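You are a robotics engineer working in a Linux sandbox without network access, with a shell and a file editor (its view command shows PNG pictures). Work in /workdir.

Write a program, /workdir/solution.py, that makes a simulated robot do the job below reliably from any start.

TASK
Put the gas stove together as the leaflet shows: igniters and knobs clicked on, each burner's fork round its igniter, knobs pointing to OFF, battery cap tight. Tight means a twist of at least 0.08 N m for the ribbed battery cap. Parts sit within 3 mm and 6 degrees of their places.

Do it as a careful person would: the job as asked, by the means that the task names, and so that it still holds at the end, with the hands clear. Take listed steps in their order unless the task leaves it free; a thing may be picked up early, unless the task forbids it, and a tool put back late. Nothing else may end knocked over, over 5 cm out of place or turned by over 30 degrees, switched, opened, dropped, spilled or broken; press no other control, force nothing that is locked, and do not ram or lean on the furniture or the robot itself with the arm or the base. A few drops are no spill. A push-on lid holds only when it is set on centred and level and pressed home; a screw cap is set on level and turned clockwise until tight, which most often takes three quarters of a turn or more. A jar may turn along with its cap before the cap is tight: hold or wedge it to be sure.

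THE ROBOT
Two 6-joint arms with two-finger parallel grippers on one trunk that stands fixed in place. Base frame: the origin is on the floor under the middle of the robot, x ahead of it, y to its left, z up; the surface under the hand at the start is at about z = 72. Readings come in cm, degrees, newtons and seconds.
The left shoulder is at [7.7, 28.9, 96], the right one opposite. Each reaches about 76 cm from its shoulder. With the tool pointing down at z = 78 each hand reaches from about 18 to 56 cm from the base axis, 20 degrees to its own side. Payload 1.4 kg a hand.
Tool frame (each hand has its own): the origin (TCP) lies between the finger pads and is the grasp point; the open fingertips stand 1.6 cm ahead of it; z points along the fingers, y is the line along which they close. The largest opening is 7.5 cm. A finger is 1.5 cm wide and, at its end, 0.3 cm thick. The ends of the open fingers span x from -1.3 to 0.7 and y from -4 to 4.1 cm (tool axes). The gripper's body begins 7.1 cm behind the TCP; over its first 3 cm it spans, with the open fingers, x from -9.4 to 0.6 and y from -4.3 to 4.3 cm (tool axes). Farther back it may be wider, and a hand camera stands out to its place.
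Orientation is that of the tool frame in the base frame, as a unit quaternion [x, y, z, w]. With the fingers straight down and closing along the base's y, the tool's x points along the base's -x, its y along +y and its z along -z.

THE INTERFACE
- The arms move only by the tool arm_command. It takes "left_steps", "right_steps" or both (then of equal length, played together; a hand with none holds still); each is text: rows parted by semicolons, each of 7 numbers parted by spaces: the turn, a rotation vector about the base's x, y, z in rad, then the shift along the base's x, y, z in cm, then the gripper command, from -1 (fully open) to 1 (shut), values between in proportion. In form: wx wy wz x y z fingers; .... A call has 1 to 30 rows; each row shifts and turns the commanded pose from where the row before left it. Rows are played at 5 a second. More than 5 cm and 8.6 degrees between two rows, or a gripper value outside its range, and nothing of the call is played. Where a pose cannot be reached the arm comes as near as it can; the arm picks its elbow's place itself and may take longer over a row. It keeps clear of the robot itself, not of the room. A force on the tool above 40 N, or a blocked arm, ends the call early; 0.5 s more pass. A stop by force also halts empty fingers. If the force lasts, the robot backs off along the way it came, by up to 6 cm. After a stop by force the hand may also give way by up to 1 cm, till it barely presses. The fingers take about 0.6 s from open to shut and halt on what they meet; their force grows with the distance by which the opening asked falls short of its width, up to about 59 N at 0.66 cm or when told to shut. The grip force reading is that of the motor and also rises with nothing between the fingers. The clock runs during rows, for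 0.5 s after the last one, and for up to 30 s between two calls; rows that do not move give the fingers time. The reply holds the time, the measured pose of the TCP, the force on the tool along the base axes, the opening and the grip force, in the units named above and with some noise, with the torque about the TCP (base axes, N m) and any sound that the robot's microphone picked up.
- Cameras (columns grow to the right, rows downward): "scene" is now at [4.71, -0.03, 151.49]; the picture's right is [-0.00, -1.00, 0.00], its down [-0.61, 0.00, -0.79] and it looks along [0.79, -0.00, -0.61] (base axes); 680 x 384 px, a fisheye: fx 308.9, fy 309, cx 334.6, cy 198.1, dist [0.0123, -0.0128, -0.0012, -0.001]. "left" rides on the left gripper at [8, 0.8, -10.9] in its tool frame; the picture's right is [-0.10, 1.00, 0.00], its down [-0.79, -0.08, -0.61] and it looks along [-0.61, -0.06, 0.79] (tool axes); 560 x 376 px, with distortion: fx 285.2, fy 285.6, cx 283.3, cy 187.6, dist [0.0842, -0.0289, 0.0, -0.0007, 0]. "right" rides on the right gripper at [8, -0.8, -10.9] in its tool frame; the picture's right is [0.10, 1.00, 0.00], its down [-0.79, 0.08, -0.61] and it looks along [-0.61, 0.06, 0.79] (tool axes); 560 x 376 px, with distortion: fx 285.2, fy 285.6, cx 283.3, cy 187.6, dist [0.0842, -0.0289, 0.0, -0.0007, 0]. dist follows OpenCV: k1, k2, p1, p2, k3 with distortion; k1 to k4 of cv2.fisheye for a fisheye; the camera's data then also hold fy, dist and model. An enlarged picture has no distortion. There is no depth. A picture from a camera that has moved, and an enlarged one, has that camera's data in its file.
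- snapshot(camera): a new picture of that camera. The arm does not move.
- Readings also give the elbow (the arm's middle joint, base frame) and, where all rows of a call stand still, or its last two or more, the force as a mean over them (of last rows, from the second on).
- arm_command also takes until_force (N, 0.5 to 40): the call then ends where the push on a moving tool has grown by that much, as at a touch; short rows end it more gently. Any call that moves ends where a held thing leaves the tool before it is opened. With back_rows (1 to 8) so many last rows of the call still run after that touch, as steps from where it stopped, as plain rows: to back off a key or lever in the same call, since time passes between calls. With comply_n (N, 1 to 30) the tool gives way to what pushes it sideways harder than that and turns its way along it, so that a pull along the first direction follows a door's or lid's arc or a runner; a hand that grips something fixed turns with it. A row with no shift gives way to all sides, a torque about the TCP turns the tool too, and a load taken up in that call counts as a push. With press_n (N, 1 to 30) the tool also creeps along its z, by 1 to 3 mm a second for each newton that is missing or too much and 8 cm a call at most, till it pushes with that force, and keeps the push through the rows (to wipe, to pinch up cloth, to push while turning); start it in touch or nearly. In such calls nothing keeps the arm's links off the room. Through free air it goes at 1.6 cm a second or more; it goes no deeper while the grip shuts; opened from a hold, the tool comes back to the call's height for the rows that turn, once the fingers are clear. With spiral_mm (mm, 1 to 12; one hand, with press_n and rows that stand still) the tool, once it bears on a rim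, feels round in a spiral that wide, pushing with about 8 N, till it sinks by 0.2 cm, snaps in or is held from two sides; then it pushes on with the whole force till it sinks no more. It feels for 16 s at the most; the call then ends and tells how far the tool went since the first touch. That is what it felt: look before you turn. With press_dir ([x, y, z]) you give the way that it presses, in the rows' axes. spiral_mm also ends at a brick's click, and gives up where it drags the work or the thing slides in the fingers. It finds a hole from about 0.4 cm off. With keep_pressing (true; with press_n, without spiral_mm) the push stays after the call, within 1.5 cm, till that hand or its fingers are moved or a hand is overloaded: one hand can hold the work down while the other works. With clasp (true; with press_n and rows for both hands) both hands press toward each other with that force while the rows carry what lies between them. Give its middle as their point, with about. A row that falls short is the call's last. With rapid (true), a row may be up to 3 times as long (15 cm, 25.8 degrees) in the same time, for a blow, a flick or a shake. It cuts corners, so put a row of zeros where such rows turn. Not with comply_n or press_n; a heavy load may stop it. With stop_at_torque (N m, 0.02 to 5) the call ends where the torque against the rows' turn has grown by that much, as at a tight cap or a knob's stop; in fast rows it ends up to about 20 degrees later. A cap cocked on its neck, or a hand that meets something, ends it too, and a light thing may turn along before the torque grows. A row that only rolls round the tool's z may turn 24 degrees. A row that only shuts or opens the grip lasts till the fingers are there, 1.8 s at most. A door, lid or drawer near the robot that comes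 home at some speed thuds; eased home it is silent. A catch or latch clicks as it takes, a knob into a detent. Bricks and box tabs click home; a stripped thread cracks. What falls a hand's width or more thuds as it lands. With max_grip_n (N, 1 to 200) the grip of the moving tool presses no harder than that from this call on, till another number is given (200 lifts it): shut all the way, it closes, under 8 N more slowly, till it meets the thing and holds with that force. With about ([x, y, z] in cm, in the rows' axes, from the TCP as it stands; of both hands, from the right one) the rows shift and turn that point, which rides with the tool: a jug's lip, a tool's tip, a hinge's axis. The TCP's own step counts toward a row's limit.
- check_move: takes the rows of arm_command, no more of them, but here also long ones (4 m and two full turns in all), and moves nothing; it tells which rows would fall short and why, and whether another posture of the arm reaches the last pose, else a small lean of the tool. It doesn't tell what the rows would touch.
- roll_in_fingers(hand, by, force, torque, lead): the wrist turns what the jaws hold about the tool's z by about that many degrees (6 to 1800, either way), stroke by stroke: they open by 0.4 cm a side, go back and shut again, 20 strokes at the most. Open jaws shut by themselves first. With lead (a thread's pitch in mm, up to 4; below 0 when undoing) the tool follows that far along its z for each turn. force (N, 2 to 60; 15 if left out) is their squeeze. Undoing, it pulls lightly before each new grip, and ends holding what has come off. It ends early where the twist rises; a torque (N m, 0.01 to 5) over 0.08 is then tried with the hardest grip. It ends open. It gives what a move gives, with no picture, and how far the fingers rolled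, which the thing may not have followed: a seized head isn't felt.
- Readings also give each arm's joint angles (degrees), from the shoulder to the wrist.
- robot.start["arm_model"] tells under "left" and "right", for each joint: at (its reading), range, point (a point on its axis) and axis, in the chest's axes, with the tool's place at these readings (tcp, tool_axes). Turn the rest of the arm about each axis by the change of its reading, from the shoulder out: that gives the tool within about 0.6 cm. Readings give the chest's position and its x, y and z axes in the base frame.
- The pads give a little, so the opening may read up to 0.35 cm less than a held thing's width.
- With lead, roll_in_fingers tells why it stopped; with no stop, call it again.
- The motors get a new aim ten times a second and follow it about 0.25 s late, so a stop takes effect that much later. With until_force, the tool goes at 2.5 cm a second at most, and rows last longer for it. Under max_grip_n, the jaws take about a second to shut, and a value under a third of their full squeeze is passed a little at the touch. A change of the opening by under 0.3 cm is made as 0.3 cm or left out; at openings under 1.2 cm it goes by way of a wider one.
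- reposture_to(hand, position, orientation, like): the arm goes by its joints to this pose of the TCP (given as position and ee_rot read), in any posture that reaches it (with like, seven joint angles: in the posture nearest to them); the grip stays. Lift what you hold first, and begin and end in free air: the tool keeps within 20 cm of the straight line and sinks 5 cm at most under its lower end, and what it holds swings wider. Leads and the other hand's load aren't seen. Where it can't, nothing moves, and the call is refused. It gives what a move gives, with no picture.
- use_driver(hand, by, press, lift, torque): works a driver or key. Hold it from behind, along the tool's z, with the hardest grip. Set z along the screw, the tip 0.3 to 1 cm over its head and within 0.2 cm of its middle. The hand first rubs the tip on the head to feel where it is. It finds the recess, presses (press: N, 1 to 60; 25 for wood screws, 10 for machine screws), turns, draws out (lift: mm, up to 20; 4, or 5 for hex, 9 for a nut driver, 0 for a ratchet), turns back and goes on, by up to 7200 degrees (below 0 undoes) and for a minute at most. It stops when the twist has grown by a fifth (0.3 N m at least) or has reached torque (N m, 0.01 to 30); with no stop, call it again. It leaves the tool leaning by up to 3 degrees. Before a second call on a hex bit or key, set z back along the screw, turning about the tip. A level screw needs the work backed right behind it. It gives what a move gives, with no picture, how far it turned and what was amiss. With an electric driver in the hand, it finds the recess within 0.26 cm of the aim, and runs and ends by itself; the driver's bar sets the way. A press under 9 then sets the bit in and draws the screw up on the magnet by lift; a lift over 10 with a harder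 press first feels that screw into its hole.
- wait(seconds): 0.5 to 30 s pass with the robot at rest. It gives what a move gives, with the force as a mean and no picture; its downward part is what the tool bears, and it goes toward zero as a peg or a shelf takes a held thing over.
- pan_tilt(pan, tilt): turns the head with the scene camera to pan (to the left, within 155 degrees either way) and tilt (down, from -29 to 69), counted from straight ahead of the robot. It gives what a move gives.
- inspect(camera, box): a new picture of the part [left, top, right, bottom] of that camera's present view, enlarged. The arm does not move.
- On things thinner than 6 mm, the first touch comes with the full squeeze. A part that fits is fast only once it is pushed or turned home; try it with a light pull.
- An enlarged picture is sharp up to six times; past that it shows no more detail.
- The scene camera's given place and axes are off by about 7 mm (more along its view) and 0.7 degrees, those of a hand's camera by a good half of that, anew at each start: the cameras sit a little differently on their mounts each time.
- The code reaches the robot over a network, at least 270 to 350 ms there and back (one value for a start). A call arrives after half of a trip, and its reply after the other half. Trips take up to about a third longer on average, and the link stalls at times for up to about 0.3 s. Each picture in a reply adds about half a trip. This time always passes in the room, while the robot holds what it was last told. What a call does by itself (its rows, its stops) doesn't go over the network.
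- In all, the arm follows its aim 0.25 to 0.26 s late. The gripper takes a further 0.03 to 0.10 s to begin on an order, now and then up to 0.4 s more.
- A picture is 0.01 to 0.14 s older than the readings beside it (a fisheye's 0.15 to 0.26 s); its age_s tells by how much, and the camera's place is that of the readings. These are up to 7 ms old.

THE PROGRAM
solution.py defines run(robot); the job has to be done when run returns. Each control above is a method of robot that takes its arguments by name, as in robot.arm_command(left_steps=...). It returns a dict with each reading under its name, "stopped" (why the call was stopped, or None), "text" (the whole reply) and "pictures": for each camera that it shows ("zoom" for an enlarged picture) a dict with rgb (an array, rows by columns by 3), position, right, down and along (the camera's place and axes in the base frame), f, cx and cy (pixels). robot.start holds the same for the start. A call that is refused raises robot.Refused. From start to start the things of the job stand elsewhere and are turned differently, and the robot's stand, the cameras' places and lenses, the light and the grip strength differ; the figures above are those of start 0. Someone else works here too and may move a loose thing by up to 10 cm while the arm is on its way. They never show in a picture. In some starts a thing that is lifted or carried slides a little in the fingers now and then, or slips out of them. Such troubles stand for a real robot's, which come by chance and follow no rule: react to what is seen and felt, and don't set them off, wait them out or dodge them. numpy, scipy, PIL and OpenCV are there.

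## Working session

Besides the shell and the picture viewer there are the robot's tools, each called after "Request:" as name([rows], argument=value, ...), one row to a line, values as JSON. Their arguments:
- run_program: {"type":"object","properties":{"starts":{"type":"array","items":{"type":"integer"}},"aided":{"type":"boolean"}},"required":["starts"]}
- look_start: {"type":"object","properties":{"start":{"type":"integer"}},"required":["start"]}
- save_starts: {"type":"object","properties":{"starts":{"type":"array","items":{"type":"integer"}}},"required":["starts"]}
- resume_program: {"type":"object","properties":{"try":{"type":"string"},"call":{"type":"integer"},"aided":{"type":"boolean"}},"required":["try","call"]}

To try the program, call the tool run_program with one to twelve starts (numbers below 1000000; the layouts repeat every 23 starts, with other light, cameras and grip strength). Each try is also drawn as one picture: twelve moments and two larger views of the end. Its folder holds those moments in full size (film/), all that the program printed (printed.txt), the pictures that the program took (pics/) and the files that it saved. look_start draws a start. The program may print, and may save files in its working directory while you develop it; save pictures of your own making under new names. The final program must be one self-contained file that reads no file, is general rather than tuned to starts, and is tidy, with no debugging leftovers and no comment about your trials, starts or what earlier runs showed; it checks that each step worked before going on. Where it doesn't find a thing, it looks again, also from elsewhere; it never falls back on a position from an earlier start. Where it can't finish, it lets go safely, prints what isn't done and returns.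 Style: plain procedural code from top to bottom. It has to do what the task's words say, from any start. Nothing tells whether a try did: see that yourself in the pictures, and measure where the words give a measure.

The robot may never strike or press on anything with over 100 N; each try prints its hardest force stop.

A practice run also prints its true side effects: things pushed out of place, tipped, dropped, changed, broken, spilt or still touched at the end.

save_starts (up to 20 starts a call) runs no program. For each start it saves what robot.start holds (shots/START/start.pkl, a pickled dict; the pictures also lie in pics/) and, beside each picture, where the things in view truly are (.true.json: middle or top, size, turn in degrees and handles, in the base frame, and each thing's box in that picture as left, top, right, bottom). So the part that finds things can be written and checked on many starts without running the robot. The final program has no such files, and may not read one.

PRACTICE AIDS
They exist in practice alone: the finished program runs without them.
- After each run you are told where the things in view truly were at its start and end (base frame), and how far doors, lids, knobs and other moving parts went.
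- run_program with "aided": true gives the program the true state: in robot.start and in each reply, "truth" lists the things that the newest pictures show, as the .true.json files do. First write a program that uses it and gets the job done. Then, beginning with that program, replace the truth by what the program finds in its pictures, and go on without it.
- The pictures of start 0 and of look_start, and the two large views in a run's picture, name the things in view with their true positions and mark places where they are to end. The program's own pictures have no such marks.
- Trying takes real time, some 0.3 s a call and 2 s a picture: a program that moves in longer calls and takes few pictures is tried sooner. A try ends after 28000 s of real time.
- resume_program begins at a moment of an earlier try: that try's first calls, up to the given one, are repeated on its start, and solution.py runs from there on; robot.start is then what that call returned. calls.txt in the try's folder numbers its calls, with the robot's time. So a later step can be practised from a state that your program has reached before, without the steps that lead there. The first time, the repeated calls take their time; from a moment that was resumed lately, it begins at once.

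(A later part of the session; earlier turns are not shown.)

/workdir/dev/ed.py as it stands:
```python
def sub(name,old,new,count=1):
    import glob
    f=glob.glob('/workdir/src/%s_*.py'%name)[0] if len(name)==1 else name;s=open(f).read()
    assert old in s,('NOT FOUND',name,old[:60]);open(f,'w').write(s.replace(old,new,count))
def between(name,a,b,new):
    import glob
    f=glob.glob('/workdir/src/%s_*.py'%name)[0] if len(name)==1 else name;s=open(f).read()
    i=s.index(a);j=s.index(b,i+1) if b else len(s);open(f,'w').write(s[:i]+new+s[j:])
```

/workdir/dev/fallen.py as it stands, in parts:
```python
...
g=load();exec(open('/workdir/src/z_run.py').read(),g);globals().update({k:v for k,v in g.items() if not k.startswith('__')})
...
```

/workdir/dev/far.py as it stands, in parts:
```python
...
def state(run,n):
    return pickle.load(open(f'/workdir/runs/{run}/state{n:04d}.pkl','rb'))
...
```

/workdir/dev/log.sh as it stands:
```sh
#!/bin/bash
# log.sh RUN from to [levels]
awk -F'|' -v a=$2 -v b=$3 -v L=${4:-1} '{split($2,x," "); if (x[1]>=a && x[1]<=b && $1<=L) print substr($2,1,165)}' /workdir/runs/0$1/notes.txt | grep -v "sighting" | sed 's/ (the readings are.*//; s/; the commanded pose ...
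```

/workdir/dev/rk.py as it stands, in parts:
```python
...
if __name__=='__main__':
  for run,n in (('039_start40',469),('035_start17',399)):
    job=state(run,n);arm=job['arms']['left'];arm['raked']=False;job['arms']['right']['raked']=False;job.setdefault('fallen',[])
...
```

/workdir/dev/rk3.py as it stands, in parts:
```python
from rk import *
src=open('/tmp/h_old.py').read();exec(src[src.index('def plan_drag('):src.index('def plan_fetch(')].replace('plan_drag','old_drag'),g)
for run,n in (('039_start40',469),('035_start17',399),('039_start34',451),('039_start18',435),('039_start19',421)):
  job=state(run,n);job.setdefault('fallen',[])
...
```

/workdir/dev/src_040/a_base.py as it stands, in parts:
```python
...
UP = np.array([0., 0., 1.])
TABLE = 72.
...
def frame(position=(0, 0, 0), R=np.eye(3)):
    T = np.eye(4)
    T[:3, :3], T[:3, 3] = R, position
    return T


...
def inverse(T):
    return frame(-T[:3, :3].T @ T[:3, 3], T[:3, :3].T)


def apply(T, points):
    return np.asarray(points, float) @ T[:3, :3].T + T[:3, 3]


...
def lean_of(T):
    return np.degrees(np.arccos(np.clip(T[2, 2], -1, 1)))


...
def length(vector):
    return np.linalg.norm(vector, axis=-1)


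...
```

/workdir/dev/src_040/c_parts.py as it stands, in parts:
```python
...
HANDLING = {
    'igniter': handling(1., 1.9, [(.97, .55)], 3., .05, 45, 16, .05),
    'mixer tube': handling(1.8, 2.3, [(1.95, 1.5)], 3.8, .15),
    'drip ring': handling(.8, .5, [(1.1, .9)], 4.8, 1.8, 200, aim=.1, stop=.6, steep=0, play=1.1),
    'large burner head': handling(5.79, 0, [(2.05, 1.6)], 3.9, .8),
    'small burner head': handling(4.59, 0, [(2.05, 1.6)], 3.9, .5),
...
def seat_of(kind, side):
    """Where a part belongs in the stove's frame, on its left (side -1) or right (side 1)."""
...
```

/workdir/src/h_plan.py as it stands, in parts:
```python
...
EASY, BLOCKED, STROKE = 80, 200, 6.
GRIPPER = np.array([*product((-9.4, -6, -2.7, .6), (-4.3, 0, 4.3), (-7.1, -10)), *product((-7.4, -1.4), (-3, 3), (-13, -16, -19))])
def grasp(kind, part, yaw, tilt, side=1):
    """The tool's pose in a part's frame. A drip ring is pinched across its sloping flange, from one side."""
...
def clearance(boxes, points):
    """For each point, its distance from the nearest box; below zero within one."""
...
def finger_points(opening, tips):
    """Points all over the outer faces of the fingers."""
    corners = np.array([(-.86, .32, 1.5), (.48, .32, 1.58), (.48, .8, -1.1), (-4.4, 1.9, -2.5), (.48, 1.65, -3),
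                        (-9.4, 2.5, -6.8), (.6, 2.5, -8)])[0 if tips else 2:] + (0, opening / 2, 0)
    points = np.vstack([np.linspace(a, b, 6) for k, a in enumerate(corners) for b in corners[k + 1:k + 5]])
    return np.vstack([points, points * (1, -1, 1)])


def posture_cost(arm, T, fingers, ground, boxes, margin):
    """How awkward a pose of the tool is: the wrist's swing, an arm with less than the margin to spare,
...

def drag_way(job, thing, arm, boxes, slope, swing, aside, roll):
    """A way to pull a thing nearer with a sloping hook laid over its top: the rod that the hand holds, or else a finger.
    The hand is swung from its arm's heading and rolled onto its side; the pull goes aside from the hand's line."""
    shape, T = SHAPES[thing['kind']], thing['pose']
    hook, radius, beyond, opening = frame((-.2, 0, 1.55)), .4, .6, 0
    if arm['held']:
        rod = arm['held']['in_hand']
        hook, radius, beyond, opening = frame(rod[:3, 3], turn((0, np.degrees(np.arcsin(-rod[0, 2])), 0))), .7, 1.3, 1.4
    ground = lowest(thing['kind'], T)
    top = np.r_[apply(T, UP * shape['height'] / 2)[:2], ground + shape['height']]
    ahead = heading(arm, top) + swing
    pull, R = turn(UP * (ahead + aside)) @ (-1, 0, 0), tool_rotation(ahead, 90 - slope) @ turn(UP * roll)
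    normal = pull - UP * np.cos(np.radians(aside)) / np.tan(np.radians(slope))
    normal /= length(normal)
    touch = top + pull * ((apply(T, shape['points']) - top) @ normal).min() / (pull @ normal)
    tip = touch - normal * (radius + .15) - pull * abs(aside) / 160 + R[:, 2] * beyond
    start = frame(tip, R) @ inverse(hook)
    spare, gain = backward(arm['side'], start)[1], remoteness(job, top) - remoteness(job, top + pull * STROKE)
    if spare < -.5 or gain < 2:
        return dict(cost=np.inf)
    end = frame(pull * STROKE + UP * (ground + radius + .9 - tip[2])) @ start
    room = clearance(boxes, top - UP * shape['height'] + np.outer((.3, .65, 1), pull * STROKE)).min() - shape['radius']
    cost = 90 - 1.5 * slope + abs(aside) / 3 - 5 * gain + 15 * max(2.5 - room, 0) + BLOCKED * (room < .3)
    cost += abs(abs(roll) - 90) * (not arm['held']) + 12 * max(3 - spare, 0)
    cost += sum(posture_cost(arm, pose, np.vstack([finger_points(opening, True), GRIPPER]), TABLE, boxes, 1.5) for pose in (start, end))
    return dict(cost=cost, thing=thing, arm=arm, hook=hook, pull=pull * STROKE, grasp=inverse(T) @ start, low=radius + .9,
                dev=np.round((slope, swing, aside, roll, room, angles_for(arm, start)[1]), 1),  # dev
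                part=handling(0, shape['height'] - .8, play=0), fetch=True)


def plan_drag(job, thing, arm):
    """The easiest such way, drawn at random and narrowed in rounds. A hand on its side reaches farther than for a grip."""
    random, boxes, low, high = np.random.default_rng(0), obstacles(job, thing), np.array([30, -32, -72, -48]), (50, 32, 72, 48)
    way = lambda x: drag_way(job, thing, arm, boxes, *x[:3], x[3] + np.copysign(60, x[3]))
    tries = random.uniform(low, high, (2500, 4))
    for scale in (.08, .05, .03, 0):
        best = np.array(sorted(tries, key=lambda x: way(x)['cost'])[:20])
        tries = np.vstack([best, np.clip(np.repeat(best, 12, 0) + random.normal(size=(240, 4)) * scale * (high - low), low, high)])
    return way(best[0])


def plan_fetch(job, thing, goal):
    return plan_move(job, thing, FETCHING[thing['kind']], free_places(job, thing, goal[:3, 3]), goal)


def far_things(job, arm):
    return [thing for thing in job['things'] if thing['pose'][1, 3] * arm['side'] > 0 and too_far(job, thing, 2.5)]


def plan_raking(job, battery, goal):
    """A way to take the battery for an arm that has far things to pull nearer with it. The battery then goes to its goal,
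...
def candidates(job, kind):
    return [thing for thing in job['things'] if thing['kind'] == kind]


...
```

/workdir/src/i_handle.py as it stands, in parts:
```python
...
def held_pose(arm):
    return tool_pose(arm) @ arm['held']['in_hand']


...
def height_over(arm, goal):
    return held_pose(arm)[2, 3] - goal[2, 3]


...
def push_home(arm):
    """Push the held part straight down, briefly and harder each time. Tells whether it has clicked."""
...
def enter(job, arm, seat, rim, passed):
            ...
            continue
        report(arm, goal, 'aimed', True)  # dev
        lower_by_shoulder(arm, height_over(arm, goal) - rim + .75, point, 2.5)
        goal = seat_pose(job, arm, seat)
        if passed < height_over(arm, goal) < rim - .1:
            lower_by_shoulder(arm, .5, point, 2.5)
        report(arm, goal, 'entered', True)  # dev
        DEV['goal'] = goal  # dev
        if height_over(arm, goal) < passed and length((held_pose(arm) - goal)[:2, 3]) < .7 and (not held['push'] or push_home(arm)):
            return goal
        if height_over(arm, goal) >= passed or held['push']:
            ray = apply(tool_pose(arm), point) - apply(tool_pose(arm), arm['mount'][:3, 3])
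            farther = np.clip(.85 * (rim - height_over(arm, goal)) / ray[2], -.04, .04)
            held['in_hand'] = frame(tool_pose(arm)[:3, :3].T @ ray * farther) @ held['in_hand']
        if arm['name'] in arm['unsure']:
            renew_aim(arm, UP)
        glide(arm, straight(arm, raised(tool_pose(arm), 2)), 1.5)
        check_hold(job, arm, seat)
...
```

```bash
cd /workdir/dev; cp ../src/h_plan.py /tmp/h_old.py; python - <<'E'
from ed import *
sub('i',"        if height_over(arm, goal) < passed and length((held_pose(arm) - goal)[:2, 3]) < .7 and (not held['push'] or push_home(arm)):\n",
"""        inside = height_over(arm, goal) < passed and length((held_pose(arm) - goal)[:2, 3]) < .7
        if held['clicked'] or inside and (not held['push'] or push_home(arm)):
""")
between('h',"    room = clearance(boxes, top - UP","    return dict(cost=cost, thing=thing, arm=arm, hook","""    track, hand = top - UP * shape['height'] + np.outer((.3, .65, 1), pull * STROKE), np.vstack([finger_points(opening, True), GRIPPER])
    room = clearance(boxes, track).min() - shape['radius']
    sight = np.linspace(top - UP * shape['height'] / 2, apply(start, arm['mount'][:3, 3]), 12)
    cost = 90 - 1.5 * slope + abs(aside) / 3 - 5 * gain + abs(abs(roll) - 90) * (not arm['held']) + 12 * max(3 - spare, 0)
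    cost += 15 * max(2.5 - room, 0) + BLOCKED * (room < .3) + 8 * max(4.5 + shape['radius'] - clearance(boxes[:2], track[-1:])[0], 0)
    cost += 40 * max(1 - clearance(boxes[:1], sight).min(), 0)
    for pose in (start, end):
        cost += posture_cost(arm, pose, hand, TABLE, boxes, 1.5) + 12 * max(2 - clearance(boxes[:1], apply(pose, hand)).min(), 0)
""")
E
cat > rk4.py <<'E'
from rk import *
src=open('/tmp/h_old.py').read();exec(src[src.index('def drag_way('):src.index('def plan_fetch(')].replace('plan_drag','old_drag').replace('drag_way','old_way'),g)
for run,n in (('040_start20',481),('039_start40',469),('035_start17',399),('039_start34',451),('039_start18',435),('039_start19',421)):
  job=state(run,n);job.setdefault('fallen',[])
  for arm in job['arms'].values():
    for th in far_things(job,arm):
      for tilt in (10,None):
        arm['held']=tilt and dict(HANDLING['battery'],kind='battery',in_hand=inverse(grasp('battery',HANDLING['battery'],0,tilt)))
        t=time.time();d=plan_drag(job,th,arm);t=time.time()-t;o=g['old_drag'](job,th,arm)
        loc=lambda p:apply(inverse(job['stove']),th['pose'][:3,3]+p.get('pull',0))[:2].round(1)
        print(run,th['kind'],loc({}),tilt,round(min(d['cost'],999)),d.get('dev'),loc(d),round(t,1),'old',round(min(o['cost'],999)),o.get('dev'),loc(o))
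      arm['held']=None
E
python rk4.py
```

```text
040_start20 knob [27.1 19.5] 10 39 [ 32.2  -7.3  -3.1 -60.7   5.2   3.9] [27.4 13.5] 11.4 old 37 [ 30.   -8.6   0.9 -62.8   5.    4.2] [27.7 13.5]
040_start20 knob [27.1 19.5] None 87 [31.5 -4.4 22.2 96.7  2.7  1.8] [30.2 14.4] 6.1 old 81 [ 30.8  11.9  -2.1 -90.1   3.5   2.1] [29.5 14. ]
039_start40 knob [-12.   22.1] 10 114 [ 41.4  -5.  -72.  -97.9   7.1   0.7] [-18.   21.9] 10.0 old 78 [ 41.3  -4.9 -70.9 -99.1   7.    0.7] [-18.   21.8]
039_start40 knob [-12.   22.1] None 875 [ 32.7 -13.8 -72.   69.    7.5   0.3] [-18.   22.8] 5.1 old 798 [ 32.7 -13.8 -72.   69.    7.5   0.3] [-18.   22.8]
039_start40 battery cap [41.7 18.4] 10 37 [ 30.1  -3.4  -2.5 -78.2   5.6   1.2] [40.5 12.6] 12.7 old 37 [ 30.1  -3.4  -2.5 -78.2   5.6   1.2] [40.5 12.6]
039_start40 battery cap [41.7 18.4] None 999 None [41.7 18.4] 4.3 old 999 None [41.7 18.4]
035_start17 knob [-12.1  22.1] 10 115 [ 41.   -7.3 -72.  -99.1   7.2   0.7] [-18.1  22. ] 10.5 old 78 [ 40.9  -6.8 -71.9 -99.7   7.1   0.7] [-18.1  21.9]
035_start17 knob [-12.1  22.1] None 876 [ 30.1 -25.5 -59.9  68.9   7.4   0.5] [-18.   22.6] 6.0 old 800 [ 30.1 -25.5 -59.9  68.9   7.4   0.5] [-18.   22.6]
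035_start17 battery cap [41.7 18.4] 10 36 [ 30.   -5.1  -6.3 -79.3   5.9   1.4] [40.  12.7] 14.7 old 36 [ 30.   -5.1  -6.3 -79.3   5.9   1.4] [40.  12.7]
035_start17 battery cap [41.7 18.4] None 999 None [41.7 18.4] 4.0 old 999 None [41.7 18.4]
039_start34 knob [-22.7  23.5] 10 21 [ 31.2  -8.3 -13.2 -97.7   5.8   1.6] [-25.6  18.2] 12.6 old 20 [  30.    -7.   -18.1 -103.6    6.1    1.9] [-25.9  18.4]
039_start34 knob [-22.7  23.5] None 153 [  30.8   12.9  -63.9 -102.7    8.5    0.4] [-27.8  20.3] 6.4 old 136 [  30.8   12.9  -63.9 -102.7    8.5    0.4] [-27.8  20.3]
039_start18 battery cap [32.9 20.2] 10 12 [ 38.9 -11.1   0.5 -63.    4.3   2.9] [32.1 14.3] 21.5 old 12 [ 38.9 -11.1   0.5 -63.    4.3   2.9] [32.1 14.3]
039_start18 battery cap [32.9 20.2] None 55 [ 31.7  -4.8   0.3 -82.1   3.8   1.6] [32.7 14.2] 15.2 old 56 [ 31.9  -3.8   2.  -82.7   3.6   1.6] [33.  14.2]
039_start18 knob [23.2 20.3] 10 10 [36.2  5.  14.6 93.9  4.5  2.7] [26.2 15.1] 17.0 old 7 [35.5  4.6 11.5 88.   4.1  2.9] [25.9 14.9]
039_start18 knob [23.2 20.3] None 78 [ 34.   -8.1  22.2 102.7   3.9   1.4] [25.7 14.8] 11.2 old 55 [ 33.1  -7.8  19.8 104.1   3.7   1.6] [25.5 14.7]
039_start19 battery cap [31.6 14. ] 10 35 [33.2  2.5 27.6 62.4  2.6  3.1] [34.8  8.9] 16.5 old 35 [33.2  2.5 27.6 62.4  2.6  3.1] [34.8  8.9]
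039_start19 battery cap [31.6 14. ] None 116 [ 30.1  13.   41.9 -79.8   4.4   1.5] [36.7 10.8] 9.5 old 117 [ 30.9  11.7  54.  -78.3   4.8   1.5] [37.2 11.8]
```

```bash
cd /workdir/dev; cat > rk5.py <<'E'
from rk import *
job=state('040_start20',481);job.setdefault('fallen',[])
for a in job['arms'].values(): a['rakes']=2
bat=candidates(job,'battery')[0]
p=plan_raking(job,bat,job['stove']@seat_of('battery',0));print(p['cost'],p['arm']['name'],180-lean_of(p['grasp']))
arm=p['arm'];arm['held']=dict(HANDLING['battery'],kind='battery',in_hand=inverse(p['grasp']))
job['things']=[t for t in job['things'] if t is not bat]
for k in range(5):
    ths=far_things(job,arm)
    if not ths: break
    th=ths[0];d=plan_drag(job,th,arm)
    loc=lambda p:apply(inverse(job['stove']),th['pose'][:3,3]+p.get('pull',0))[:2].round(1)
    print(th['kind'],loc({}),round(d['cost']),d.get('dev'),loc(d))
    th['pose']=frame(d['pull']*.45)@th['pose']
print(loc({}))
E
python rk5.py
```

```text
36.95268827475627 right 35.0
knob [27.1 19.5] 20 [ 42.2 -29.2  14.2 -60.1   4.8   4.4] [26.9 13.5]
knob [27.  16.8] -3 [50.  28.8 -1.8 62.5  3.2  5.6] [31.  12.3]
[28.8 14.8]
```

```bash
cd /workdir; ls runs | awk -F_start '{l=$2%23; a[l]=a[l]" "$1"("$2")"} END {for (i=0;i<23;i++) print i":"a[i]}' | sed 's/ 0[012][0-9]([0-9]*)//g'; python dev/build.py --final; awk 'length>135' solution.py | wc -l; python dev/build.py --level 0; nproc; free -g | head -2
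```

```text
0: 036(0) 038(0)
1: 037(1)
2: 032(2)
3: 038(3)
4:
5: 038(5)
6: 032(6) 033(6) 038(6)
7: 037(7)
8: 032(8)
9: 034(9) 037(9)
10: 030(10) 031(10) 032(10)
11: 034(11) 035(11) 036(11) 039(34)
12: 034(12) 036(12)
13: 034(13)
14: 035(14) 037(14)
15: 035(15)
16: 035(16)
17: 035(17) 036(17) 039(40) 040(63)
18: 039(18)
19: 039(19)
20: 040(20)
21: 040(21)
22: 040(22)
unused {'run'}
built 2013 lines
2
built 2143 lines
2
               total        used        free      shared  buff/cache   available
Mem:               3           0           3           0           0           3
```

Request:
run_program(starts=[112,119,117,123])

```text
start 112: the program ran to its end; ended at 1602 s after 778 calls; force stops 1, the hardest at 40 N; side effects: none; picture: runs/041_start112/film.png
truly, at the start (base frame, cm): cream gas stove middle [62.3, 5.9, 75.9], turned -97.0 degrees; brass mixer tube middle [35.5, 17.8, 74.6], turned -93.0 degrees; drip ring middle [47.5, 55.2, 72.9], turned -91.0 degrees; large burner head middle [59.3, 34.0, 73.4], turned -90.0 degrees; large flame ring middle [48.2, 37.6, 72.6], turned -83.0 degrees; large burner cap middle [39.5, 33.8, 72.7], turned -86.0 degrees; black pan support middle [65.7, 46.9, 74.4], turned -89.0 degrees; chrome knob bezel middle [41.9, 26.0, 72.4], turned -119.0 degrees; brass mixer tube middle [34.5, -2.2, 74.6], turned -93.0 degrees; drip ring middle [43.1, -39.6, 72.9], turned -88.0 degrees; small burner head middle [59.4, -25.7, 73.4], turned -97.0 degrees; small flame ring middle [47.2, -25.6, 72.6], turned -121.0 degrees; small burner cap middle [38.1, -26.2, 72.7], turned -90.0 degrees; black pan support middle [60.8, -42.6, 74.4], turned -92.0 degrees; chrome knob bezel middle [39.9, -15.6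, 72.4], turned -81.0 degrees; green igniter battery middle [35.0, 7.8, 75.1], turned -93.0 degrees
truly, at the end (base frame, cm): cream gas stove middle [62.3, 5.9, 75.9], turned -97.0 degrees; drip ring middle [67.2, 16.6, 78.0], turned -136.0 degrees; large burner head middle [66.4, 16.6, 78.6], turned -98.0 degrees; large flame ring middle [67.0, 16.5, 80.2], turned -106.0 degrees; large burner cap middle [67.0, 16.5, 81.0], turned -106.0 degrees; black pan support middle [67.2, 16.5, 80.6], turned 173.0 degrees; chrome knob bezel middle [55.5, 18.1, 78.6], turned -176.0 degrees; drip ring middle [64.6, -3.4, 78.0], turned -114.0 degrees; small burner head middle [63.9, -3.3, 78.6], turned -97.0 degrees; small flame ring middle [64.6, -3.3, 80.2], turned -103.0 degrees; small burner cap middle [64.5, -3.3, 81.0], turned -60.0 degrees; black pan support middle [64.6, -3.3, 80.6], turned -8.0 degrees; chrome knob bezel middle [52.9, -1.8, 78.6], turned -74.0 degrees; white igniter middle [63.5, 17.0, 78.2], turned -46.0 degrees; black stove knob middle [55.6, 18.1, 80.4], turned -97.0 degrees; white igniter middle [61.5, -2.9, 78.2], turned -124.0 degrees
38 ==  0 igniter -1 t 183
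68 ==  1 igniter 1 t 269
106 ==  2 mixer tube -1 t 371
134 ==  3 mixer tube 1 t 452
157 ==  4 drip ring -1 t 511
196 ==  5 drip ring 1 t 614
217 ==  6 large burner head -1 t 682
244 ==  7 small burner head 1 t 753
266 ==  8 large flame ring -1 t 819
289 ==  9 small flame ring 1 t 884
312 ==  10 large burner cap -1 t 948
338 ==  11 small burner cap 1 t 1027
359 ==  12 bezel -1 t 1091
387 ==  13 bezel 1 t 1212
415 ==  14 battery 0 t 1299
486 ==  15 knob -1 t 1638
502 ==  fetched t 1691
535 ==  16 knob 1 t 1801
551 ==  fetched t 1861
586 ==  17 battery cap 0 t 1974
600 ==  fetched t 2017
713 ==  18 pan support -1 t 2578
736 ==  19 pan support 1 t 2634
Setback: stopped in row 4 (right hand): the held thing left the tool; the commanded pose is now the measured one
748 SETBACK stopped in row 4 (right hand): the held thing left the tool; the commanded pose is now the measured one
777 ==  end t 2727

start 119: the program ran to its end; ended at 1442 s after 701 calls; force stops 0; side effects: none; picture: runs/041_start119/film.png
truly, at the start (base frame, cm): cream gas stove middle [62.4, 6.0, 75.9], turned -92.0 degrees; brass mixer tube middle [41.0, 14.1, 74.6], turned -92.0 degrees; drip ring middle [44.5, 47.1, 72.9], turned -86.0 degrees; large burner head middle [60.3, 36.3, 73.4], turned -93.0 degrees; large flame ring middle [47.4, 33.1, 72.6], turned -86.0 degrees; large burner cap middle [38.3, 32.5, 72.7], turned -93.0 degrees; black pan support middle [62.3, 50.0, 74.4], turned -88.0 degrees; chrome knob bezel middle [43.5, 23.8, 72.4], turned -84.0 degrees; brass mixer tube middle [40.2, -5.9, 74.6], turned -92.0 degrees; drip ring middle [40.0, -41.8, 72.9], turned -87.0 degrees; small burner head middle [58.1, -20.7, 73.4], turned -71.0 degrees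; small flame ring middle [48.2, -26.4, 72.6], turned -96.0 degrees; small burner cap middle [36.0, -27.6, 72.7], turned -118.0 degrees; black pan support middle [61.7, -39.0, 74.4], turned -91.0 degrees; chrome knob bezel middle [37.7, -13.3, 72.4], turned -74.0 degrees; green igniter battery middle [40.6, 4.1, 75.1], turned -92.0 degrees
truly, at the end (base frame, cm): cream gas stove middle [62.4, 6.0, 75.9], turned -92.0 degrees; drip ring middle [66.4, 16.9, 78.0], turned -102.0 degrees; large burner head middle [65.5, 17.1, 78.6], turned -93.0 degrees; large flame ring middle [66.1, 17.2, 80.2], turned -100.0 degrees; large burner cap middle [66.1, 17.2, 81.0], turned -109.0 degrees; black pan support middle [66.3, 17.0, 80.6], turned 178.0 degrees; chrome knob bezel middle [54.5, 17.4, 78.6], turned -87.0 degrees; drip ring middle [65.5, -2.9, 78.0], turned -88.0 degrees; small burner head middle [64.8, -2.9, 78.6], turned -91.0 degrees; small flame ring middle [65.5, -2.9, 80.2], turned -54.0 degrees; small burner cap middle [65.4, -2.9, 81.0], turned -85.0 degrees; black pan support middle [65.6, -3.0, 80.6], turned -2.0 degrees; chrome knob bezel middle [53.8, -2.6, 78.6], turned -73.0 degrees; white igniter middle [62.6, 17.2, 78.2], turned -46.0 degrees; black stove knob middle [54.5, 17.5, 80.4], turned -92.0 degrees; white igniter middle [62.5, -2.8, 78.2], turned -69.0 degrees
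38 ==  0 igniter -1 t 183
62 ==  1 igniter 1 t 251
89 ==  2 mixer tube -1 t 328
115 ==  3 mixer tube 1 t 394
138 ==  4 drip ring -1 t 462
158 ==  5 drip ring 1 t 517
189 ==  6 large burner head -1 t 596
212 ==  7 small burner head 1 t 666
236 ==  8 large flame ring -1 t 725
259 ==  9 small flame ring 1 t 789
291 ==  10 large burner cap -1 t 875
315 ==  11 small burner cap 1 t 945
343 ==  12 bezel -1 t 1021
367 ==  13 bezel 1 t 1089
396 ==  14 battery 0 t 1193
433 ==  15 knob -1 t 1333
448 ==  fetched t 1376
479 ==  16 knob 1 t 1465
497 ==  fetched t 1524
541 ==  17 battery cap 0 t 1657
558 ==  fetched t 1693
655 ==  18 pan support -1 t 2242
674 ==  19 pan support 1 t 2298
700 ==  end t 2371

start 117: the program ran to its end; ended at 1569 s after 786 calls; force stops 0; side effects: none; picture: runs/041_start117/film.png
truly, at the start (base frame, cm): cream gas stove middle [56.4, 20.7, 75.9], turned -85.0 degrees; brass mixer tube middle [35.9, 30.2, 74.6], turned -96.0 degrees; drip ring middle [37.8, 66.5, 72.9], turned -108.0 degrees; large burner head middle [54.3, 49.0, 73.4], turned -90.0 degrees; large flame ring middle [43.1, 52.5, 72.6], turned -105.0 degrees; large burner cap middle [34.3, 51.6, 72.7], turned -83.0 degrees; black pan support middle [63.5, 66.0, 74.4], turned -53.0 degrees; chrome knob bezel middle [31.4, 42.4, 72.4], turned -98.0 degrees; brass mixer tube middle [33.9, 10.3, 74.6], turned -96.0 degrees; drip ring middle [36.8, -27.1, 72.9], turned -92.0 degrees; small burner head middle [55.5, -10.5, 73.4], turned -82.0 degrees; small flame ring middle [46.5, -12.3, 72.6], turned -78.0 degrees; small burner cap middle [32.1, -11.7, 72.7], turned -77.0 degrees; black pan support middle [55.1, -26.2, 74.4], turned -87.0 degrees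; chrome knob bezel middle [35.4, -0.9, 72.4], turned -91.0 degrees; green igniter battery middle [34.9, 20.2, 75.1], turned -96.0 degrees
truly, at the end (base frame, cm): cream gas stove middle [56.4, 20.7, 75.9], turned -85.0 degrees; drip ring middle [58.8, 32.1, 78.0], turned -175.0 degrees; large burner head middle [58.0, 32.2, 78.6], turned -84.0 degrees; large flame ring middle [58.7, 32.2, 80.2], turned -133.0 degrees; large burner cap middle [58.6, 32.3, 81.0], turned -119.0 degrees; black pan support middle [58.7, 32.1, 80.6], turned -85.0 degrees; chrome knob bezel middle [47.0, 31.0, 78.6], turned -123.0 degrees; drip ring middle [60.8, 12.1, 78.0], turned -34.0 degrees; small burner head middle [60.0, 12.2, 78.6], turned -83.0 degrees; small flame ring middle [60.6, 12.2, 80.2], turned -51.0 degrees; small burner cap middle [60.5, 12.3, 81.0], turned -37.0 degrees; black pan support middle [60.6, 12.2, 80.6], turned -85.0 degrees; chrome knob bezel middle [48.9, 11.1, 78.6], turned -8.0 degrees; white igniter middle [55.0, 31.8, 78.2], turned -165.0 degrees; black stove knob middle [47.0, 31.0, 80.4], turned -85.0 degrees; white igniter middle [57.5, 12.0, 78.2], turned -37.0 degrees
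39 ==  0 igniter -1 t 178
95 ==  1 igniter 1 t 323
121 ==  2 mixer tube -1 t 396
148 ==  3 mixer tube 1 t 463
170 ==  4 drip ring -1 t 514
199 ==  5 drip ring 1 t 591
233 ==  6 large burner head -1 t 674
258 ==  7 small burner head 1 t 728
283 ==  8 large flame ring -1 t 790
305 ==  9 small flame ring 1 t 845
327 ==  10 large burner cap -1 t 894
349 ==  11 small burner cap 1 t 948
374 ==  12 bezel -1 t 1012
394 ==  13 bezel 1 t 1086
420 ==  14 battery 0 t 1162
478 ==  15 knob -1 t 1377
494 ==  fetched t 1425
519 ==  16 knob 1 t 1513
534 ==  fetched t 1553
562 ==  17 battery cap 0 t 1640
579 ==  fetched t 1687
725 ==  18 pan support -1 t 2545
740 ==  fetched t 2584
761 ==  19 pan support 1 t 2642
785 ==  end t 2704

start 123: the program ran to its end; ended at 1464 s after 720 calls; force stops 0; side effects: none; picture: runs/041_start123/film.png
truly, at the start (base frame, cm): cream gas stove middle [58.6, 6.0, 75.9], turned -85.0 degrees; brass mixer tube middle [38.6, 17.3, 74.6], turned -100.0 degrees; drip ring middle [41.0, 50.3, 72.9], turned -82.0 degrees; large burner head middle [58.2, 35.0, 73.4], turned -79.0 degrees; large flame ring middle [47.2, 34.9, 72.6], turned -99.0 degrees; large burner cap middle [36.0, 34.8, 72.7], turned -116.0 degrees; black pan support middle [61.6, 50.6, 74.4], turned -80.0 degrees; chrome knob bezel middle [37.7, 25.0, 72.4], turned -88.0 degrees; brass mixer tube middle [35.2, -2.4, 74.6], turned -100.0 degrees; drip ring middle [39.6, -42.0, 72.9], turned -86.0 degrees; small burner head middle [56.5, -28.6, 73.4], turned -78.0 degrees; small flame ring middle [47.5, -28.6, 72.6], turned -81.0 degrees; small burner cap middle [39.3, -22.7, 72.7], turned -61.0 degrees; black pan support middle [60.6, -42.6, 74.4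], turned -87.0 degrees; chrome knob bezel middle [35.8, -11.8, 72.4], turned -105.0 degrees; green igniter battery middle [36.9, 7.4, 75.1], turned -100.0 degrees
truly, at the end (base frame, cm): cream gas stove middle [58.6, 6.0, 75.9], turned -85.0 degrees; drip ring middle [61.2, 17.5, 78.0], turned -116.0 degrees; large burner head middle [60.2, 17.4, 78.6], turned -85.0 degrees; large flame ring middle [60.8, 17.6, 80.2], turned -118.0 degrees; large burner cap middle [60.8, 17.6, 81.0], turned -137.0 degrees; black pan support middle [61.0, 17.5, 80.6], turned -175.0 degrees; chrome knob bezel middle [49.3, 16.4, 78.6], turned -95.0 degrees; drip ring middle [63.0, -2.5, 78.0], turned -112.0 degrees; small burner head middle [62.1, -2.4, 78.6], turned -85.0 degrees; small flame ring middle [62.8, -2.3, 80.2], turned -56.0 degrees; small burner cap middle [62.7, -2.3, 81.0], turned -33.0 degrees; black pan support middle [62.9, -2.5, 80.6], turned 5.0 degrees; chrome knob bezel middle [51.2, -3.6, 78.6], turned -106.0 degrees; white igniter middle [57.3, 17.1, 78.2], turned -85.0 degrees; black stove knob middle [49.3, 16.4, 80.4], turned -85.0 degrees; white igniter middle [59.8, -2.7, 78.2], turned -121.0 degrees
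38 ==  0 igniter -1 t 181
63 ==  1 igniter 1 t 245
88 ==  2 mixer tube -1 t 316
113 ==  3 mixer tube 1 t 383
137 ==  4 drip ring -1 t 451
160 ==  5 drip ring 1 t 515
195 ==  6 large burner head -1 t 604
217 ==  7 small burner head 1 t 671
243 ==  8 large flame ring -1 t 736
264 ==  9 small flame ring 1 t 795
286 ==  10 large burner cap -1 t 859
308 ==  11 small burner cap 1 t 918
328 ==  12 bezel -1 t 968
353 ==  13 bezel 1 t 1056
376 ==  14 battery 0 t 1137
416 ==  15 knob -1 t 1287
430 ==  fetched t 1332
453 ==  16 knob 1 t 1403
469 ==  fetched t 1463
Setback: the knob does not go into its place
544 SETBACK the knob does not go into its place
567 ==  17 battery cap 0 t 1745
581 ==  fetched t 1786
674 ==  18 pan support -1 t 2314
697 ==  19 pan support 1 t 2379
719 ==  end t 2444
```

```bash
cd /workdir; dev/log.sh 41_start123 469 567 1 | cut -c1-140 | grep -v " stove 0"; echo; dev/log.sh 41_start117 579 725 1 | cut -c1-140 | grep -v " stove 0"
```

```text
469 ==  fetched t 1463
469 plan knob False 21.47 right 15.00
471 thing knob 0.82 [0.19,0.08,-3.09,0.01,-0.13,-0.] 6.20
473 thing knob 0.75 [-0.1,-0.01,-0.03,0.02,-0.06,0.01] 6.21
475 down [-0.42,0.19,0.32,-0.2,0.09,-0.23] [-2.8,-1.3,3.1]
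477 gripped 1.01 [-0.3,-0.11,0.41,-0.14,-0.06,0.04] gap -0.21
480 held 0.96 [0.15,0.22,-0.21,-0.12,0.02,-0.]
486    aimed off [0.18,0.05,1.22] turn [-0.07,-0.83,0.11] F [1.,-1.,-0.] w 1.01 
489    entered off [0.04,-0.01,0.48] turn [-0.42,-0.,0.] F [-6.,-4.,4.] w 1.01 
491 held 0.94 [0.15,-0.08,0.06,0.03,-0.,0.01]
494    aimed off [0.29,0.06,1.64] turn [-0.16,-1.13,0.24] F [2.,2.,0.] w 1.01 
496    entered off [-0.08,0.11,0.74] turn [-0.31,0.05,0.27] F [-5.,-3.,4.] w 1.01 
498 held 0.94 [0.09,-0.25,0.03,-0.01,-0.,0.02]
502    aimed off [0.56,0.02,2.05] turn [-1.,-1.39,0.19] F [0.,-0.,-1.] w 1.01 
504    entered off [0.22,-0.06,0.96] turn [-0.95,-0.05,0.11] F [-9.,-5.,5.] w 1.01 
506 held 0.93 [0.05,0.32,0.01,-0.03,0.,0.]
511    aimed off [-0.14,0.04,1.] turn [-0.52,-0.28,0.14] F [0.,-1.,-0.] w 1.01 
514    entered off [-0.1,0.05,0.62] turn [-0.55,-0.23,0.16] F [-5.,-2.,4.] w 1.01 
516 held 0.94 [-0.04,-0.06,0.05,0.01,-0.,0.02]
520    aimed off [0.43,0.14,2.17] turn [-0.23,-1.49,0.1] F [3.,3.,1.] w 1.01 
522    entered off [-0.12,0.1,0.74] turn [-0.44,0.38,0.19] F [-6.,-4.,4.] w 1.01 
524 held 0.91 [0.05,0.04,-0.04,-0.01,0.,0.02]
528    aimed off [0.14,-0.14,1.28] turn [-0.95,-0.74,-0.06] F [-0.,-0.,-1.] w 1.01 
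530    entered off [0.1,-0.2,1.01] turn [-0.81,-0.41,-0.06] F [-5.,-2.,6.] w 1.01 
532 held 0.95 [0.01,0.19,0.02,-0.02,0.,0.]
534    aimed off [0.72,-0.01,1.65] turn [-0.21,-1.1,0.11] F [3.,1.,-1.] w 1.01 
536    entered off [0.42,-0.03,0.83] turn [-0.18,-0.17,0.05] F [-9.,-5.,5.] w 1.01 
538 held 0.94 [-0.06,-0.12,0.05,-0.,-0.,-0.01]
540    aimed off [-0.3,0.01,1.19] turn [-0.22,-0.5,-0.02] F [2.,1.,-1.] w 1.01 
542    entered off [-0.45,-0.03,0.8] turn [-0.17,0.01,0.05] F [0.,0.,7.] w 1.01 
544 held 0.95 [0.01,-0.05,-0.,0.01,-0.,-0.01]
544 SETBACK the knob does not go into its place
549 held 0.93 [-0.,-0.1,-0.,0.,-0.,-0.01]
557    aimed off [0.25,-0.01,1.48] turn [-0.53,-0.69,0.04] F [-0.,-1.,-1.] w 1.01 
559    entered off [-0.04,-0.03,0.1] turn [-0.22,0.51,0.05] F [-5.,-3.,3.] w 1.01 
560    pushed 16 off [-0.02,-0.04,0.18] turn [-0.19,0.41,-0.02] F [-5.,-3.,-0.] w 1.01 
561    pushed 20 off [-0.02,0.06,0.17] turn [-0.21,0.42,0.09] F [-5.,-4.,1.] w 1.01 
562 HEARD heard: snap
562    pushed 24 off [0.03,0.01,0.09] turn [-0.21,0.42,0.09] F [2.,3.,2.] w 1.01 
567 seated knob 0.80 [-0.34,0.7,-1.08,-0.,-0.01,0.01]
567    truth 
567 ==  17 battery cap 0 t 1745
567 plan battery cap True 53.09 right 48.00

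579 ==  fetched t 1687
579 plan battery cap False 5.25 left 0.00
583 thing battery cap 0.80 [0.08,-0.39,-0.,-0.11,-0.15,-0.03] 6.18
585 thing battery cap 0.84 [0.14,-0.19,0.,-0.01,-0.07,-0.04] 6.13
589 down [-0.69,1.13,-0.16,-0.07,-0.02,-0.09] [-2.8,0.2,1.2]
591 gripped 2.92 [0.8,-1.45,-0.26,-0.16,-0.11,-0.34] gap -0.33
594 held 0.64 [0.29,-0.45,0.,-0.06,0.,-0.01]
594 held 0.64 [0.26,-2.88,0.,-0.,0.01,-0.07]
594 held 0.65 [0.55,-2.55,0.02,-0.03,0.,-0.04]
599    aimed off [0.27,-0.05,2.89] turn [-0.23,-1.03,0.22] F [-2.,0.,-1.] w 2.92 
601    entered off [-0.46,0.05,0.92] turn [-0.19,1.58,0.18] F [-3.,1.,1.] w 2.92 
605    aimed off [0.18,-0.01,0.92] turn [-0.26,0.24,0.26] F [2.,0.,0.] w 2.92 
607    entered off [0.04,0.01,0.59] turn [-0.29,0.71,0.24] F [-7.,2.,6.] w 2.92 
608 stroke 79.57 79.57 0 [-0.08,-0.08,0.1] [4.3,-2.4,1.8] 2.92
612 regrip [-0.15,0.55,-0.22,-0.02,0.02,-0.1]
615 stroke 159.24 238.82 0 [-0.05,-0.04,0.08] [4.7,-2.1,1.2] 2.88
619 regrip [-0.31,0.58,-0.12,-0.06,0.,-0.09]
622 stroke 160.07 398.89 0 [-0.05,0.22,0.11] [6.4,-2.1,1.4] 2.94
629 regrip [0.42,0.52,-0.39,-0.02,0.04,-0.1]
632 stroke 159.16 558.05 0 [-0.13,-0.05,0.09] [4.4,-1.3,1.] 2.94
644 regrip [0.5,0.02,-0.54,0.01,-0.14,-0.12]
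647 stroke 159.40 717.45 0 [-0.13,-0.06,0.08] [4.1,-1.,2.8] 2.88
656 regrip [0.59,0.08,-0.38,0.01,-0.08,-0.14]
659 stroke 159.48 876.93 0 [-0.09,0.05,0.09] [5.4,-1.7,0.5] 2.92
665 regrip [0.11,0.17,-0.38,0.03,-0.09,-0.12]
668 stroke 159.32 1036.25 0 [-0.11,0.07,0.12] [5.8,-2.,2.] 2.94
680 regrip [2.55,-0.55,-1.66,-0.08,-0.31,-0.12]
683 STOP stopped in row 24 (left hand): the held thing left the tool
683 stroke 159.42 1195.66 0 [-0.01,-0.04,-0.04] [-0.6,-0.1,1.3] 1.13
689 regrip [-0.43,0.36,0.05,-0.14,-0.03,-0.05]
692 STOP stopped in row 4 (left hand): the torque grew by the amount asked
692 stroke 15.63 1211.29 1 [-0.05,-0.07,-0.17] [3.1,-0.6,1.3] 2.90
699 regrip [0.91,0.03,-0.14,0.01,0.13,-0.06]
702 STOP stopped in row 14 (left hand): the held thing left the tool
702 stroke 86.02 1297.31 0 [0.,-0.02,-0.07] [0.,-0.2,-0.8] 0.23
707 regrip [0.12,-0.23,-0.12,0.1,0.01,-0.03]
710 STOP stopped in row 4 (left hand): the torque grew by the amount asked
710 stroke 18.24 1315.55 1 [-0.16,-0.07,-0.15] [3.9,0.7,1.6] 2.92
716 regrip [0.02,0.52,-0.12,-0.14,-0.06,-0.11]
719 STOP stopped in row 4 (left hand): the torque grew by the amount asked
719 stroke 17.22 1332.76 2 [-0.1,-0.1,-0.13] [3.,0.5,0.2] 2.90
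725 seated battery cap 0.78 [1.37,1.9,0.22,-0.07,0.03,0.05]
725    truth 
725 ==  18 pan support -1 t 2545
725 plan pan support True 106.31 left 56.00
```

View /workdir/runs/041_start112/film.png

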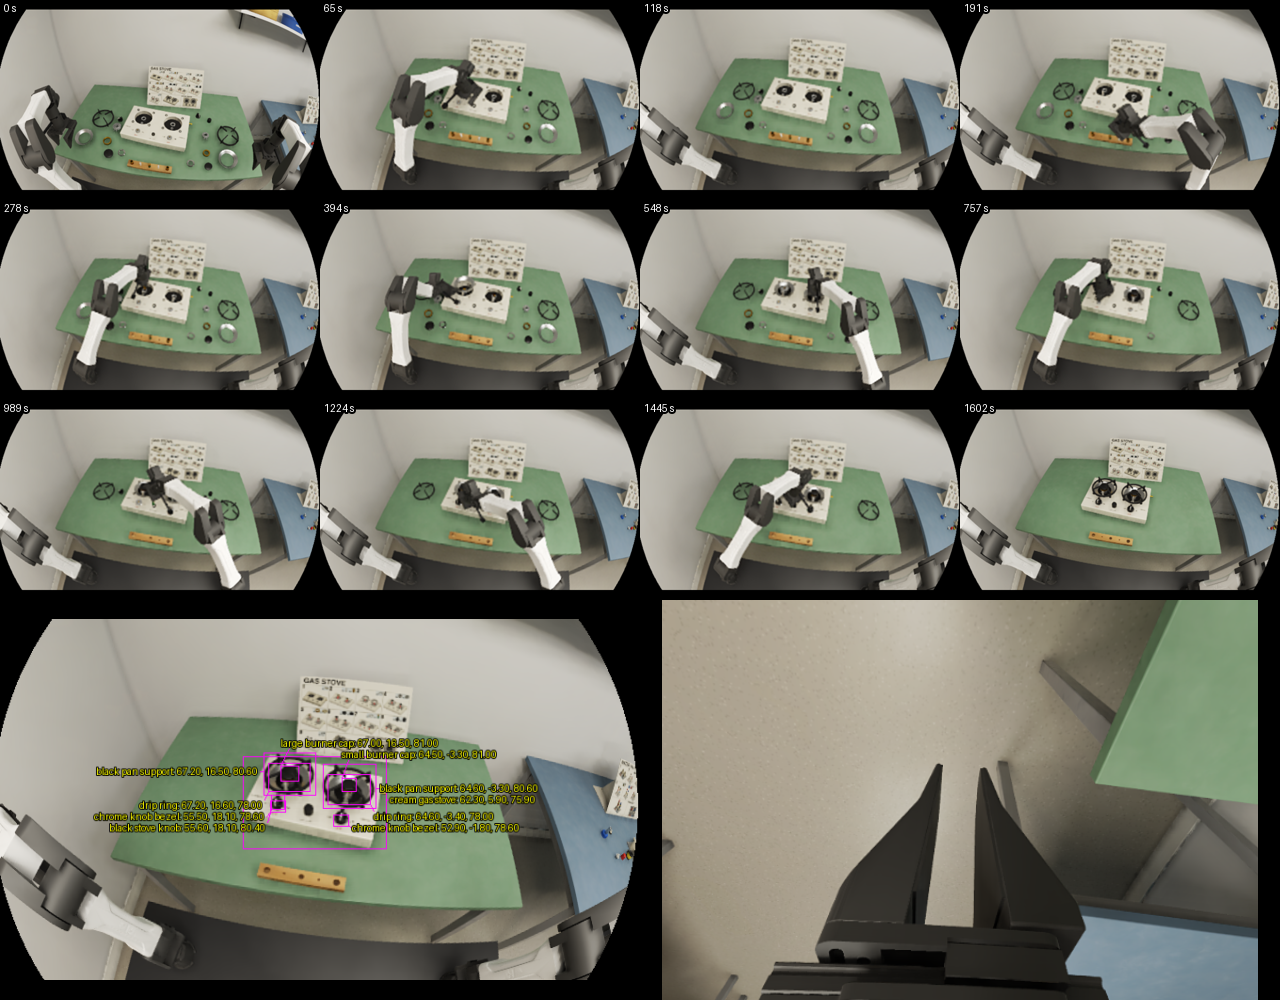

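```bash
cd /workdir; ls runs/041_start119 | grep -v "^k0\|^state" ; head -c 1500 runs/041_start119/printed.txt; echo; ls runs/041_start119/film; ls runs/041_start119/pics | tail -3; grep -h "seated" runs/041_start*/notes.txt | cut -d'|' -f2 | awk '{$1="";print}' | sort | cut -c1-90
```

```text
calls.pkl
calls.txt
film
film.png
notes.txt
pics
printed.txt
solution.py
38 ==  0 igniter -1 t 183
62 ==  1 igniter 1 t 251
89 ==  2 mixer tube -1 t 328
115 ==  3 mixer tube 1 t 394
138 ==  4 drip ring -1 t 462
158 ==  5 drip ring 1 t 517
189 ==  6 large burner head -1 t 596
212 ==  7 small burner head 1 t 666
236 ==  8 large flame ring -1 t 725
259 ==  9 small flame ring 1 t 789
291 ==  10 large burner cap -1 t 875
315 ==  11 small burner cap 1 t 945
343 ==  12 bezel -1 t 1021
367 ==  13 bezel 1 t 1089
396 ==  14 battery 0 t 1193
433 ==  15 knob -1 t 1333
448 ==  fetched t 1376
479 ==  16 knob 1 t 1465
497 ==  fetched t 1524
541 ==  17 battery cap 0 t 1657
558 ==  fetched t 1693
655 ==  18 pan support -1 t 2242
674 ==  19 pan support 1 t 2298
700 ==  end t 2371

00_0s.png
01_64s.png
02_116s.png
03_166s.png
04_244s.png
05_348s.png
06_481s.png
07_669s.png
08_919s.png
09_1074s.png
10_1259s.png
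11_1442s.png
753_right.png
754_right.json
754_right.png
 seated battery 0.55 [0.27,0.24,0.04,-0.04,0.01,0.54]
 seated battery 0.64 [-0.07,0.05,0.,-0.,0.,0.12]
 seated battery 0.70 [0.05,-0.53,0.02,0.01,0.01,0.07]
 seated battery 0.72 [-0.,-0.06,0.,0.03,0.02,0.04]
 seated battery 0.75 [0.07,0.49,-0.1,-0.04,0.03,0.09]
 seated battery cap 0.78 [1.37,1.9,0.22,-0.07,0.03,0.05]
 seated battery cap 0.81 [1.41,0.52,0.24,-0.03,0.03,0.03]
 seated battery cap 0.82 [0.52,0.55,0.25,-0.05,0.,0.03]
 seated battery cap 0.87 [0.59,-0.07,-0.02,-0.01,0.02,0.05]
 seated bezel 0.78 [-0.16,-0.09,0.,0.01,-0.04,0.02]
 seated bezel 0.81 [0.13,0.12,0.,0.02,-0.01,0.09]
 seated bezel 0.82 [-0.27,-0.02,0.,0.04,-0.03,0.01]
 seated bezel 0.82 [-0.28,-0.19,-0.,-0.01,-0.06,0.02]
 seated bezel 0.83 [0.07,0.33,-0.01,-0.01,-0.04,0.04]
 seated bezel 0.84 [-0.32,0.03,0.,-0.02,-0.04,0.03]
 seated bezel 0.85 [-0.17,0.,-0.,0.01,-0.04,0.]
 seated bezel 0.86 [-0.43,-0.18,-0.,-0.,-0.08,-0.04]
 seated drip ring 0.76 [-0.24,-0.06,0.,-0.09,-0.07,-0.04]
 seated drip ring 0.77 [-0.19,-0.02,0.,0.12,0.05,-0.]
 seated drip ring 0.79 [-0.19,-0.07,0.,0.12,0.02,0.01]
 seated drip ring 0.82 [-0.13,0.08,-0.,0.1,-0.02,-0.03]
 seated drip ring 0.82 [-0.23,0.07,-0.,-0.03,-0.,0.05]
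 seated drip ring 0.82 [-0.29,0.1,-0.,0.1,0.,0.02]
 seated drip ring 0.86 [-0.24,0.14,-0.01,0.07,-0.04,0.02]
 seated drip ring 0.88 [-0.11,0.05,-0.,0.01,-0.1,-0.02]
 seated igniter 0.79 [0.8,0.02,-0.04,-0.02,0.01,0.04]
 seated igniter 0.82 [0.76,-0.18,-0.05,-0.02,0.01,0.04]
 seated igniter 0.83 [1.,0.61,-0.01,-0.02,0.02,0.01]
 seated igniter 0.87 [0.65,-0.53,-0.04,-0.01,0.01,0.05]
 seated igniter 0.88 [0.39,0.11,0.,-0.,0.,0.01]
 seated igniter 0.88 [0.42,-0.27,-0.03,-0.02,-0.,0.07]
 seated igniter 0.88 [0.52,-0.28,-0.01,-0.01,0.,0.05]
 seated igniter 0.90 [1.31,-0.96,-0.01,0.02,0.04,0.01]
 seated knob 0.74 [-0.43,0.68,-0.96,0.01,-0.02,-0.02]
 seated knob 0.78 [-0.38,0.05,-0.14,0.01,-0.02,-0.]
 seated knob 0.79 [-0.33,-0.77,1.69,-0.02,-0.01,-0.02]
 seated knob 0.80 [-0.34,0.7,-1.08,-0.,-0.01,0.01]
 seated knob 0.80 [-0.44,-0.14,0.41,0.02,-0.02,0.01]
 seated knob 0.83 [-0.14,-0.38,0.42,-0.03,-0.01,-0.01]
 seated knob 0.84 [-0.12,-0.62,1.13,-0.03,-0.02,-0.01]
 seated knob 0.85 [-0.15,-0.52,1.03,-0.03,-0.02,0.03]
 seated large burner cap 0.79 [-0.21,0.1,0.05,-0.14,-0.08,-0.07]
 seated large burner cap 0.83 [-0.45,0.08,-0.02,0.02,-0.11,-0.06]
 seated large burner cap 0.85 [-1.08,0.08,0.16,-0.15,-0.11,-0.06]
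 seated large burner cap 0.90 [-0.94,0.42,-0.06,-0.11,-0.13,-0.16]
 seated large burner head 0.76 [-0.11,0.12,0.58,0.02,-0.07,-0.02]
 seated large burner head 0.77 [0.15,0.14,-1.92,0.,-0.03,-0.01]
 seated large burner head 0.78 [-0.11,-0.06,0.41,-0.06,-0.09,-0.04]
 seated large burner head 0.80 [0.08,0.11,0.02,-0.07,-0.07,-0.08]
 seated large flame ring 0.86 [-0.39,0.1,0.03,-0.07,-0.05,-0.02]
 seated large flame ring 0.88 [-0.,-0.03,0.02,-0.1,-0.05,-0.09]
 seated large flame ring 0.89 [-0.03,0.07,-0.01,0.09,-0.08,-0.03]
 seated large flame ring 0.89 [-0.24,-0.02,-0.04,0.07,-0.07,0.]
 seated mixer tube 0.70 [-1.77,-1.38,0.01,0.04,-0.05,-0.01]
 seated mixer tube 0.75 [-2.05,0.18,-0.,-0.04,-0.05,-0.]
 seated mixer tube 0.75 [-2.11,-0.89,0.03,0.01,-0.06,-0.02]
 seated mixer tube 0.83 [-1.53,-0.91,-0.01,-0.01,-0.05,-0.01]
 seated mixer tube 0.88 [-1.6,0.76,-0.,-0.04,-0.04,-0.07]
 seated mixer tube 0.88 [-1.63,0.68,0.02,-0.04,-0.04,-0.05]
 seated mixer tube 0.90 [-2.24,0.33,0.,-0.06,-0.08,-0.09]
 seated mixer tube 0.91 [-1.35,0.45,-0.05,-0.03,-0.04,-0.02]
 seated pan support 0.79 [-0.02,0.02,-0.1,0.04,-0.06,-0.05]
 seated pan support 0.79 [0.15,-0.04,0.31,0.06,-0.1,-0.06]
 seated pan support 0.84 [-0.09,0.03,0.14,0.03,-0.04,-0.08]
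 seated pan support 0.86 [-0.1,-0.01,-0.11,0.02,-0.01,-0.1]
 seated pan support 0.87 [0.16,-0.17,-0.12,-0.03,-0.04,-0.07]
 seated pan support 0.88 [0.02,0.08,0.08,0.03,-0.05,-0.08]
 seated pan support 0.88 [0.12,-0.1,-0.36,0.01,-0.06,-0.05]
 seated pan support 0.90 [0.12,-0.1,0.2,0.01,-0.06,-0.06]
 seated small burner cap 0.73 [-0.49,-0.63,-0.06,-0.04,-0.02,-0.17]
 seated small burner cap 0.74 [0.84,-0.52,-0.1,-0.02,-0.04,0.02]
 seated small burner cap 0.80 [-0.15,-0.17,-0.01,0.02,-0.05,0.04]
 seated small burner cap 0.89 [-1.29,0.4,-0.,-0.04,-0.07,-0.02]
 seated small burner head 0.73 [0.03,-0.01,0.07,-0.08,-0.05,0.01]
 seated small burner head 0.78 [0.04,-0.17,-0.3,-0.08,-0.07,-0.02]
 seated small burner head 0.79 [-0.06,0.12,4.08,-0.11,0.06,0.03]
 seated small burner head 0.81 [-0.03,-0.22,-0.2,0.06,-0.04,-0.02]
 seated small flame ring 0.88 [-0.07,-0.05,0.02,0.04,0.,0.01]
 seated small flame ring 0.90 [-0.15,-0.08,-0.01,-0.12,-0.1,-0.02]
 seated small flame ring 0.90 [0.04,-0.06,0.24,-0.08,-0.09,-0.]
 seated small flame ring 0.92 [-0.16,-0.21,-0.03,0.,-0.04,0.]
```

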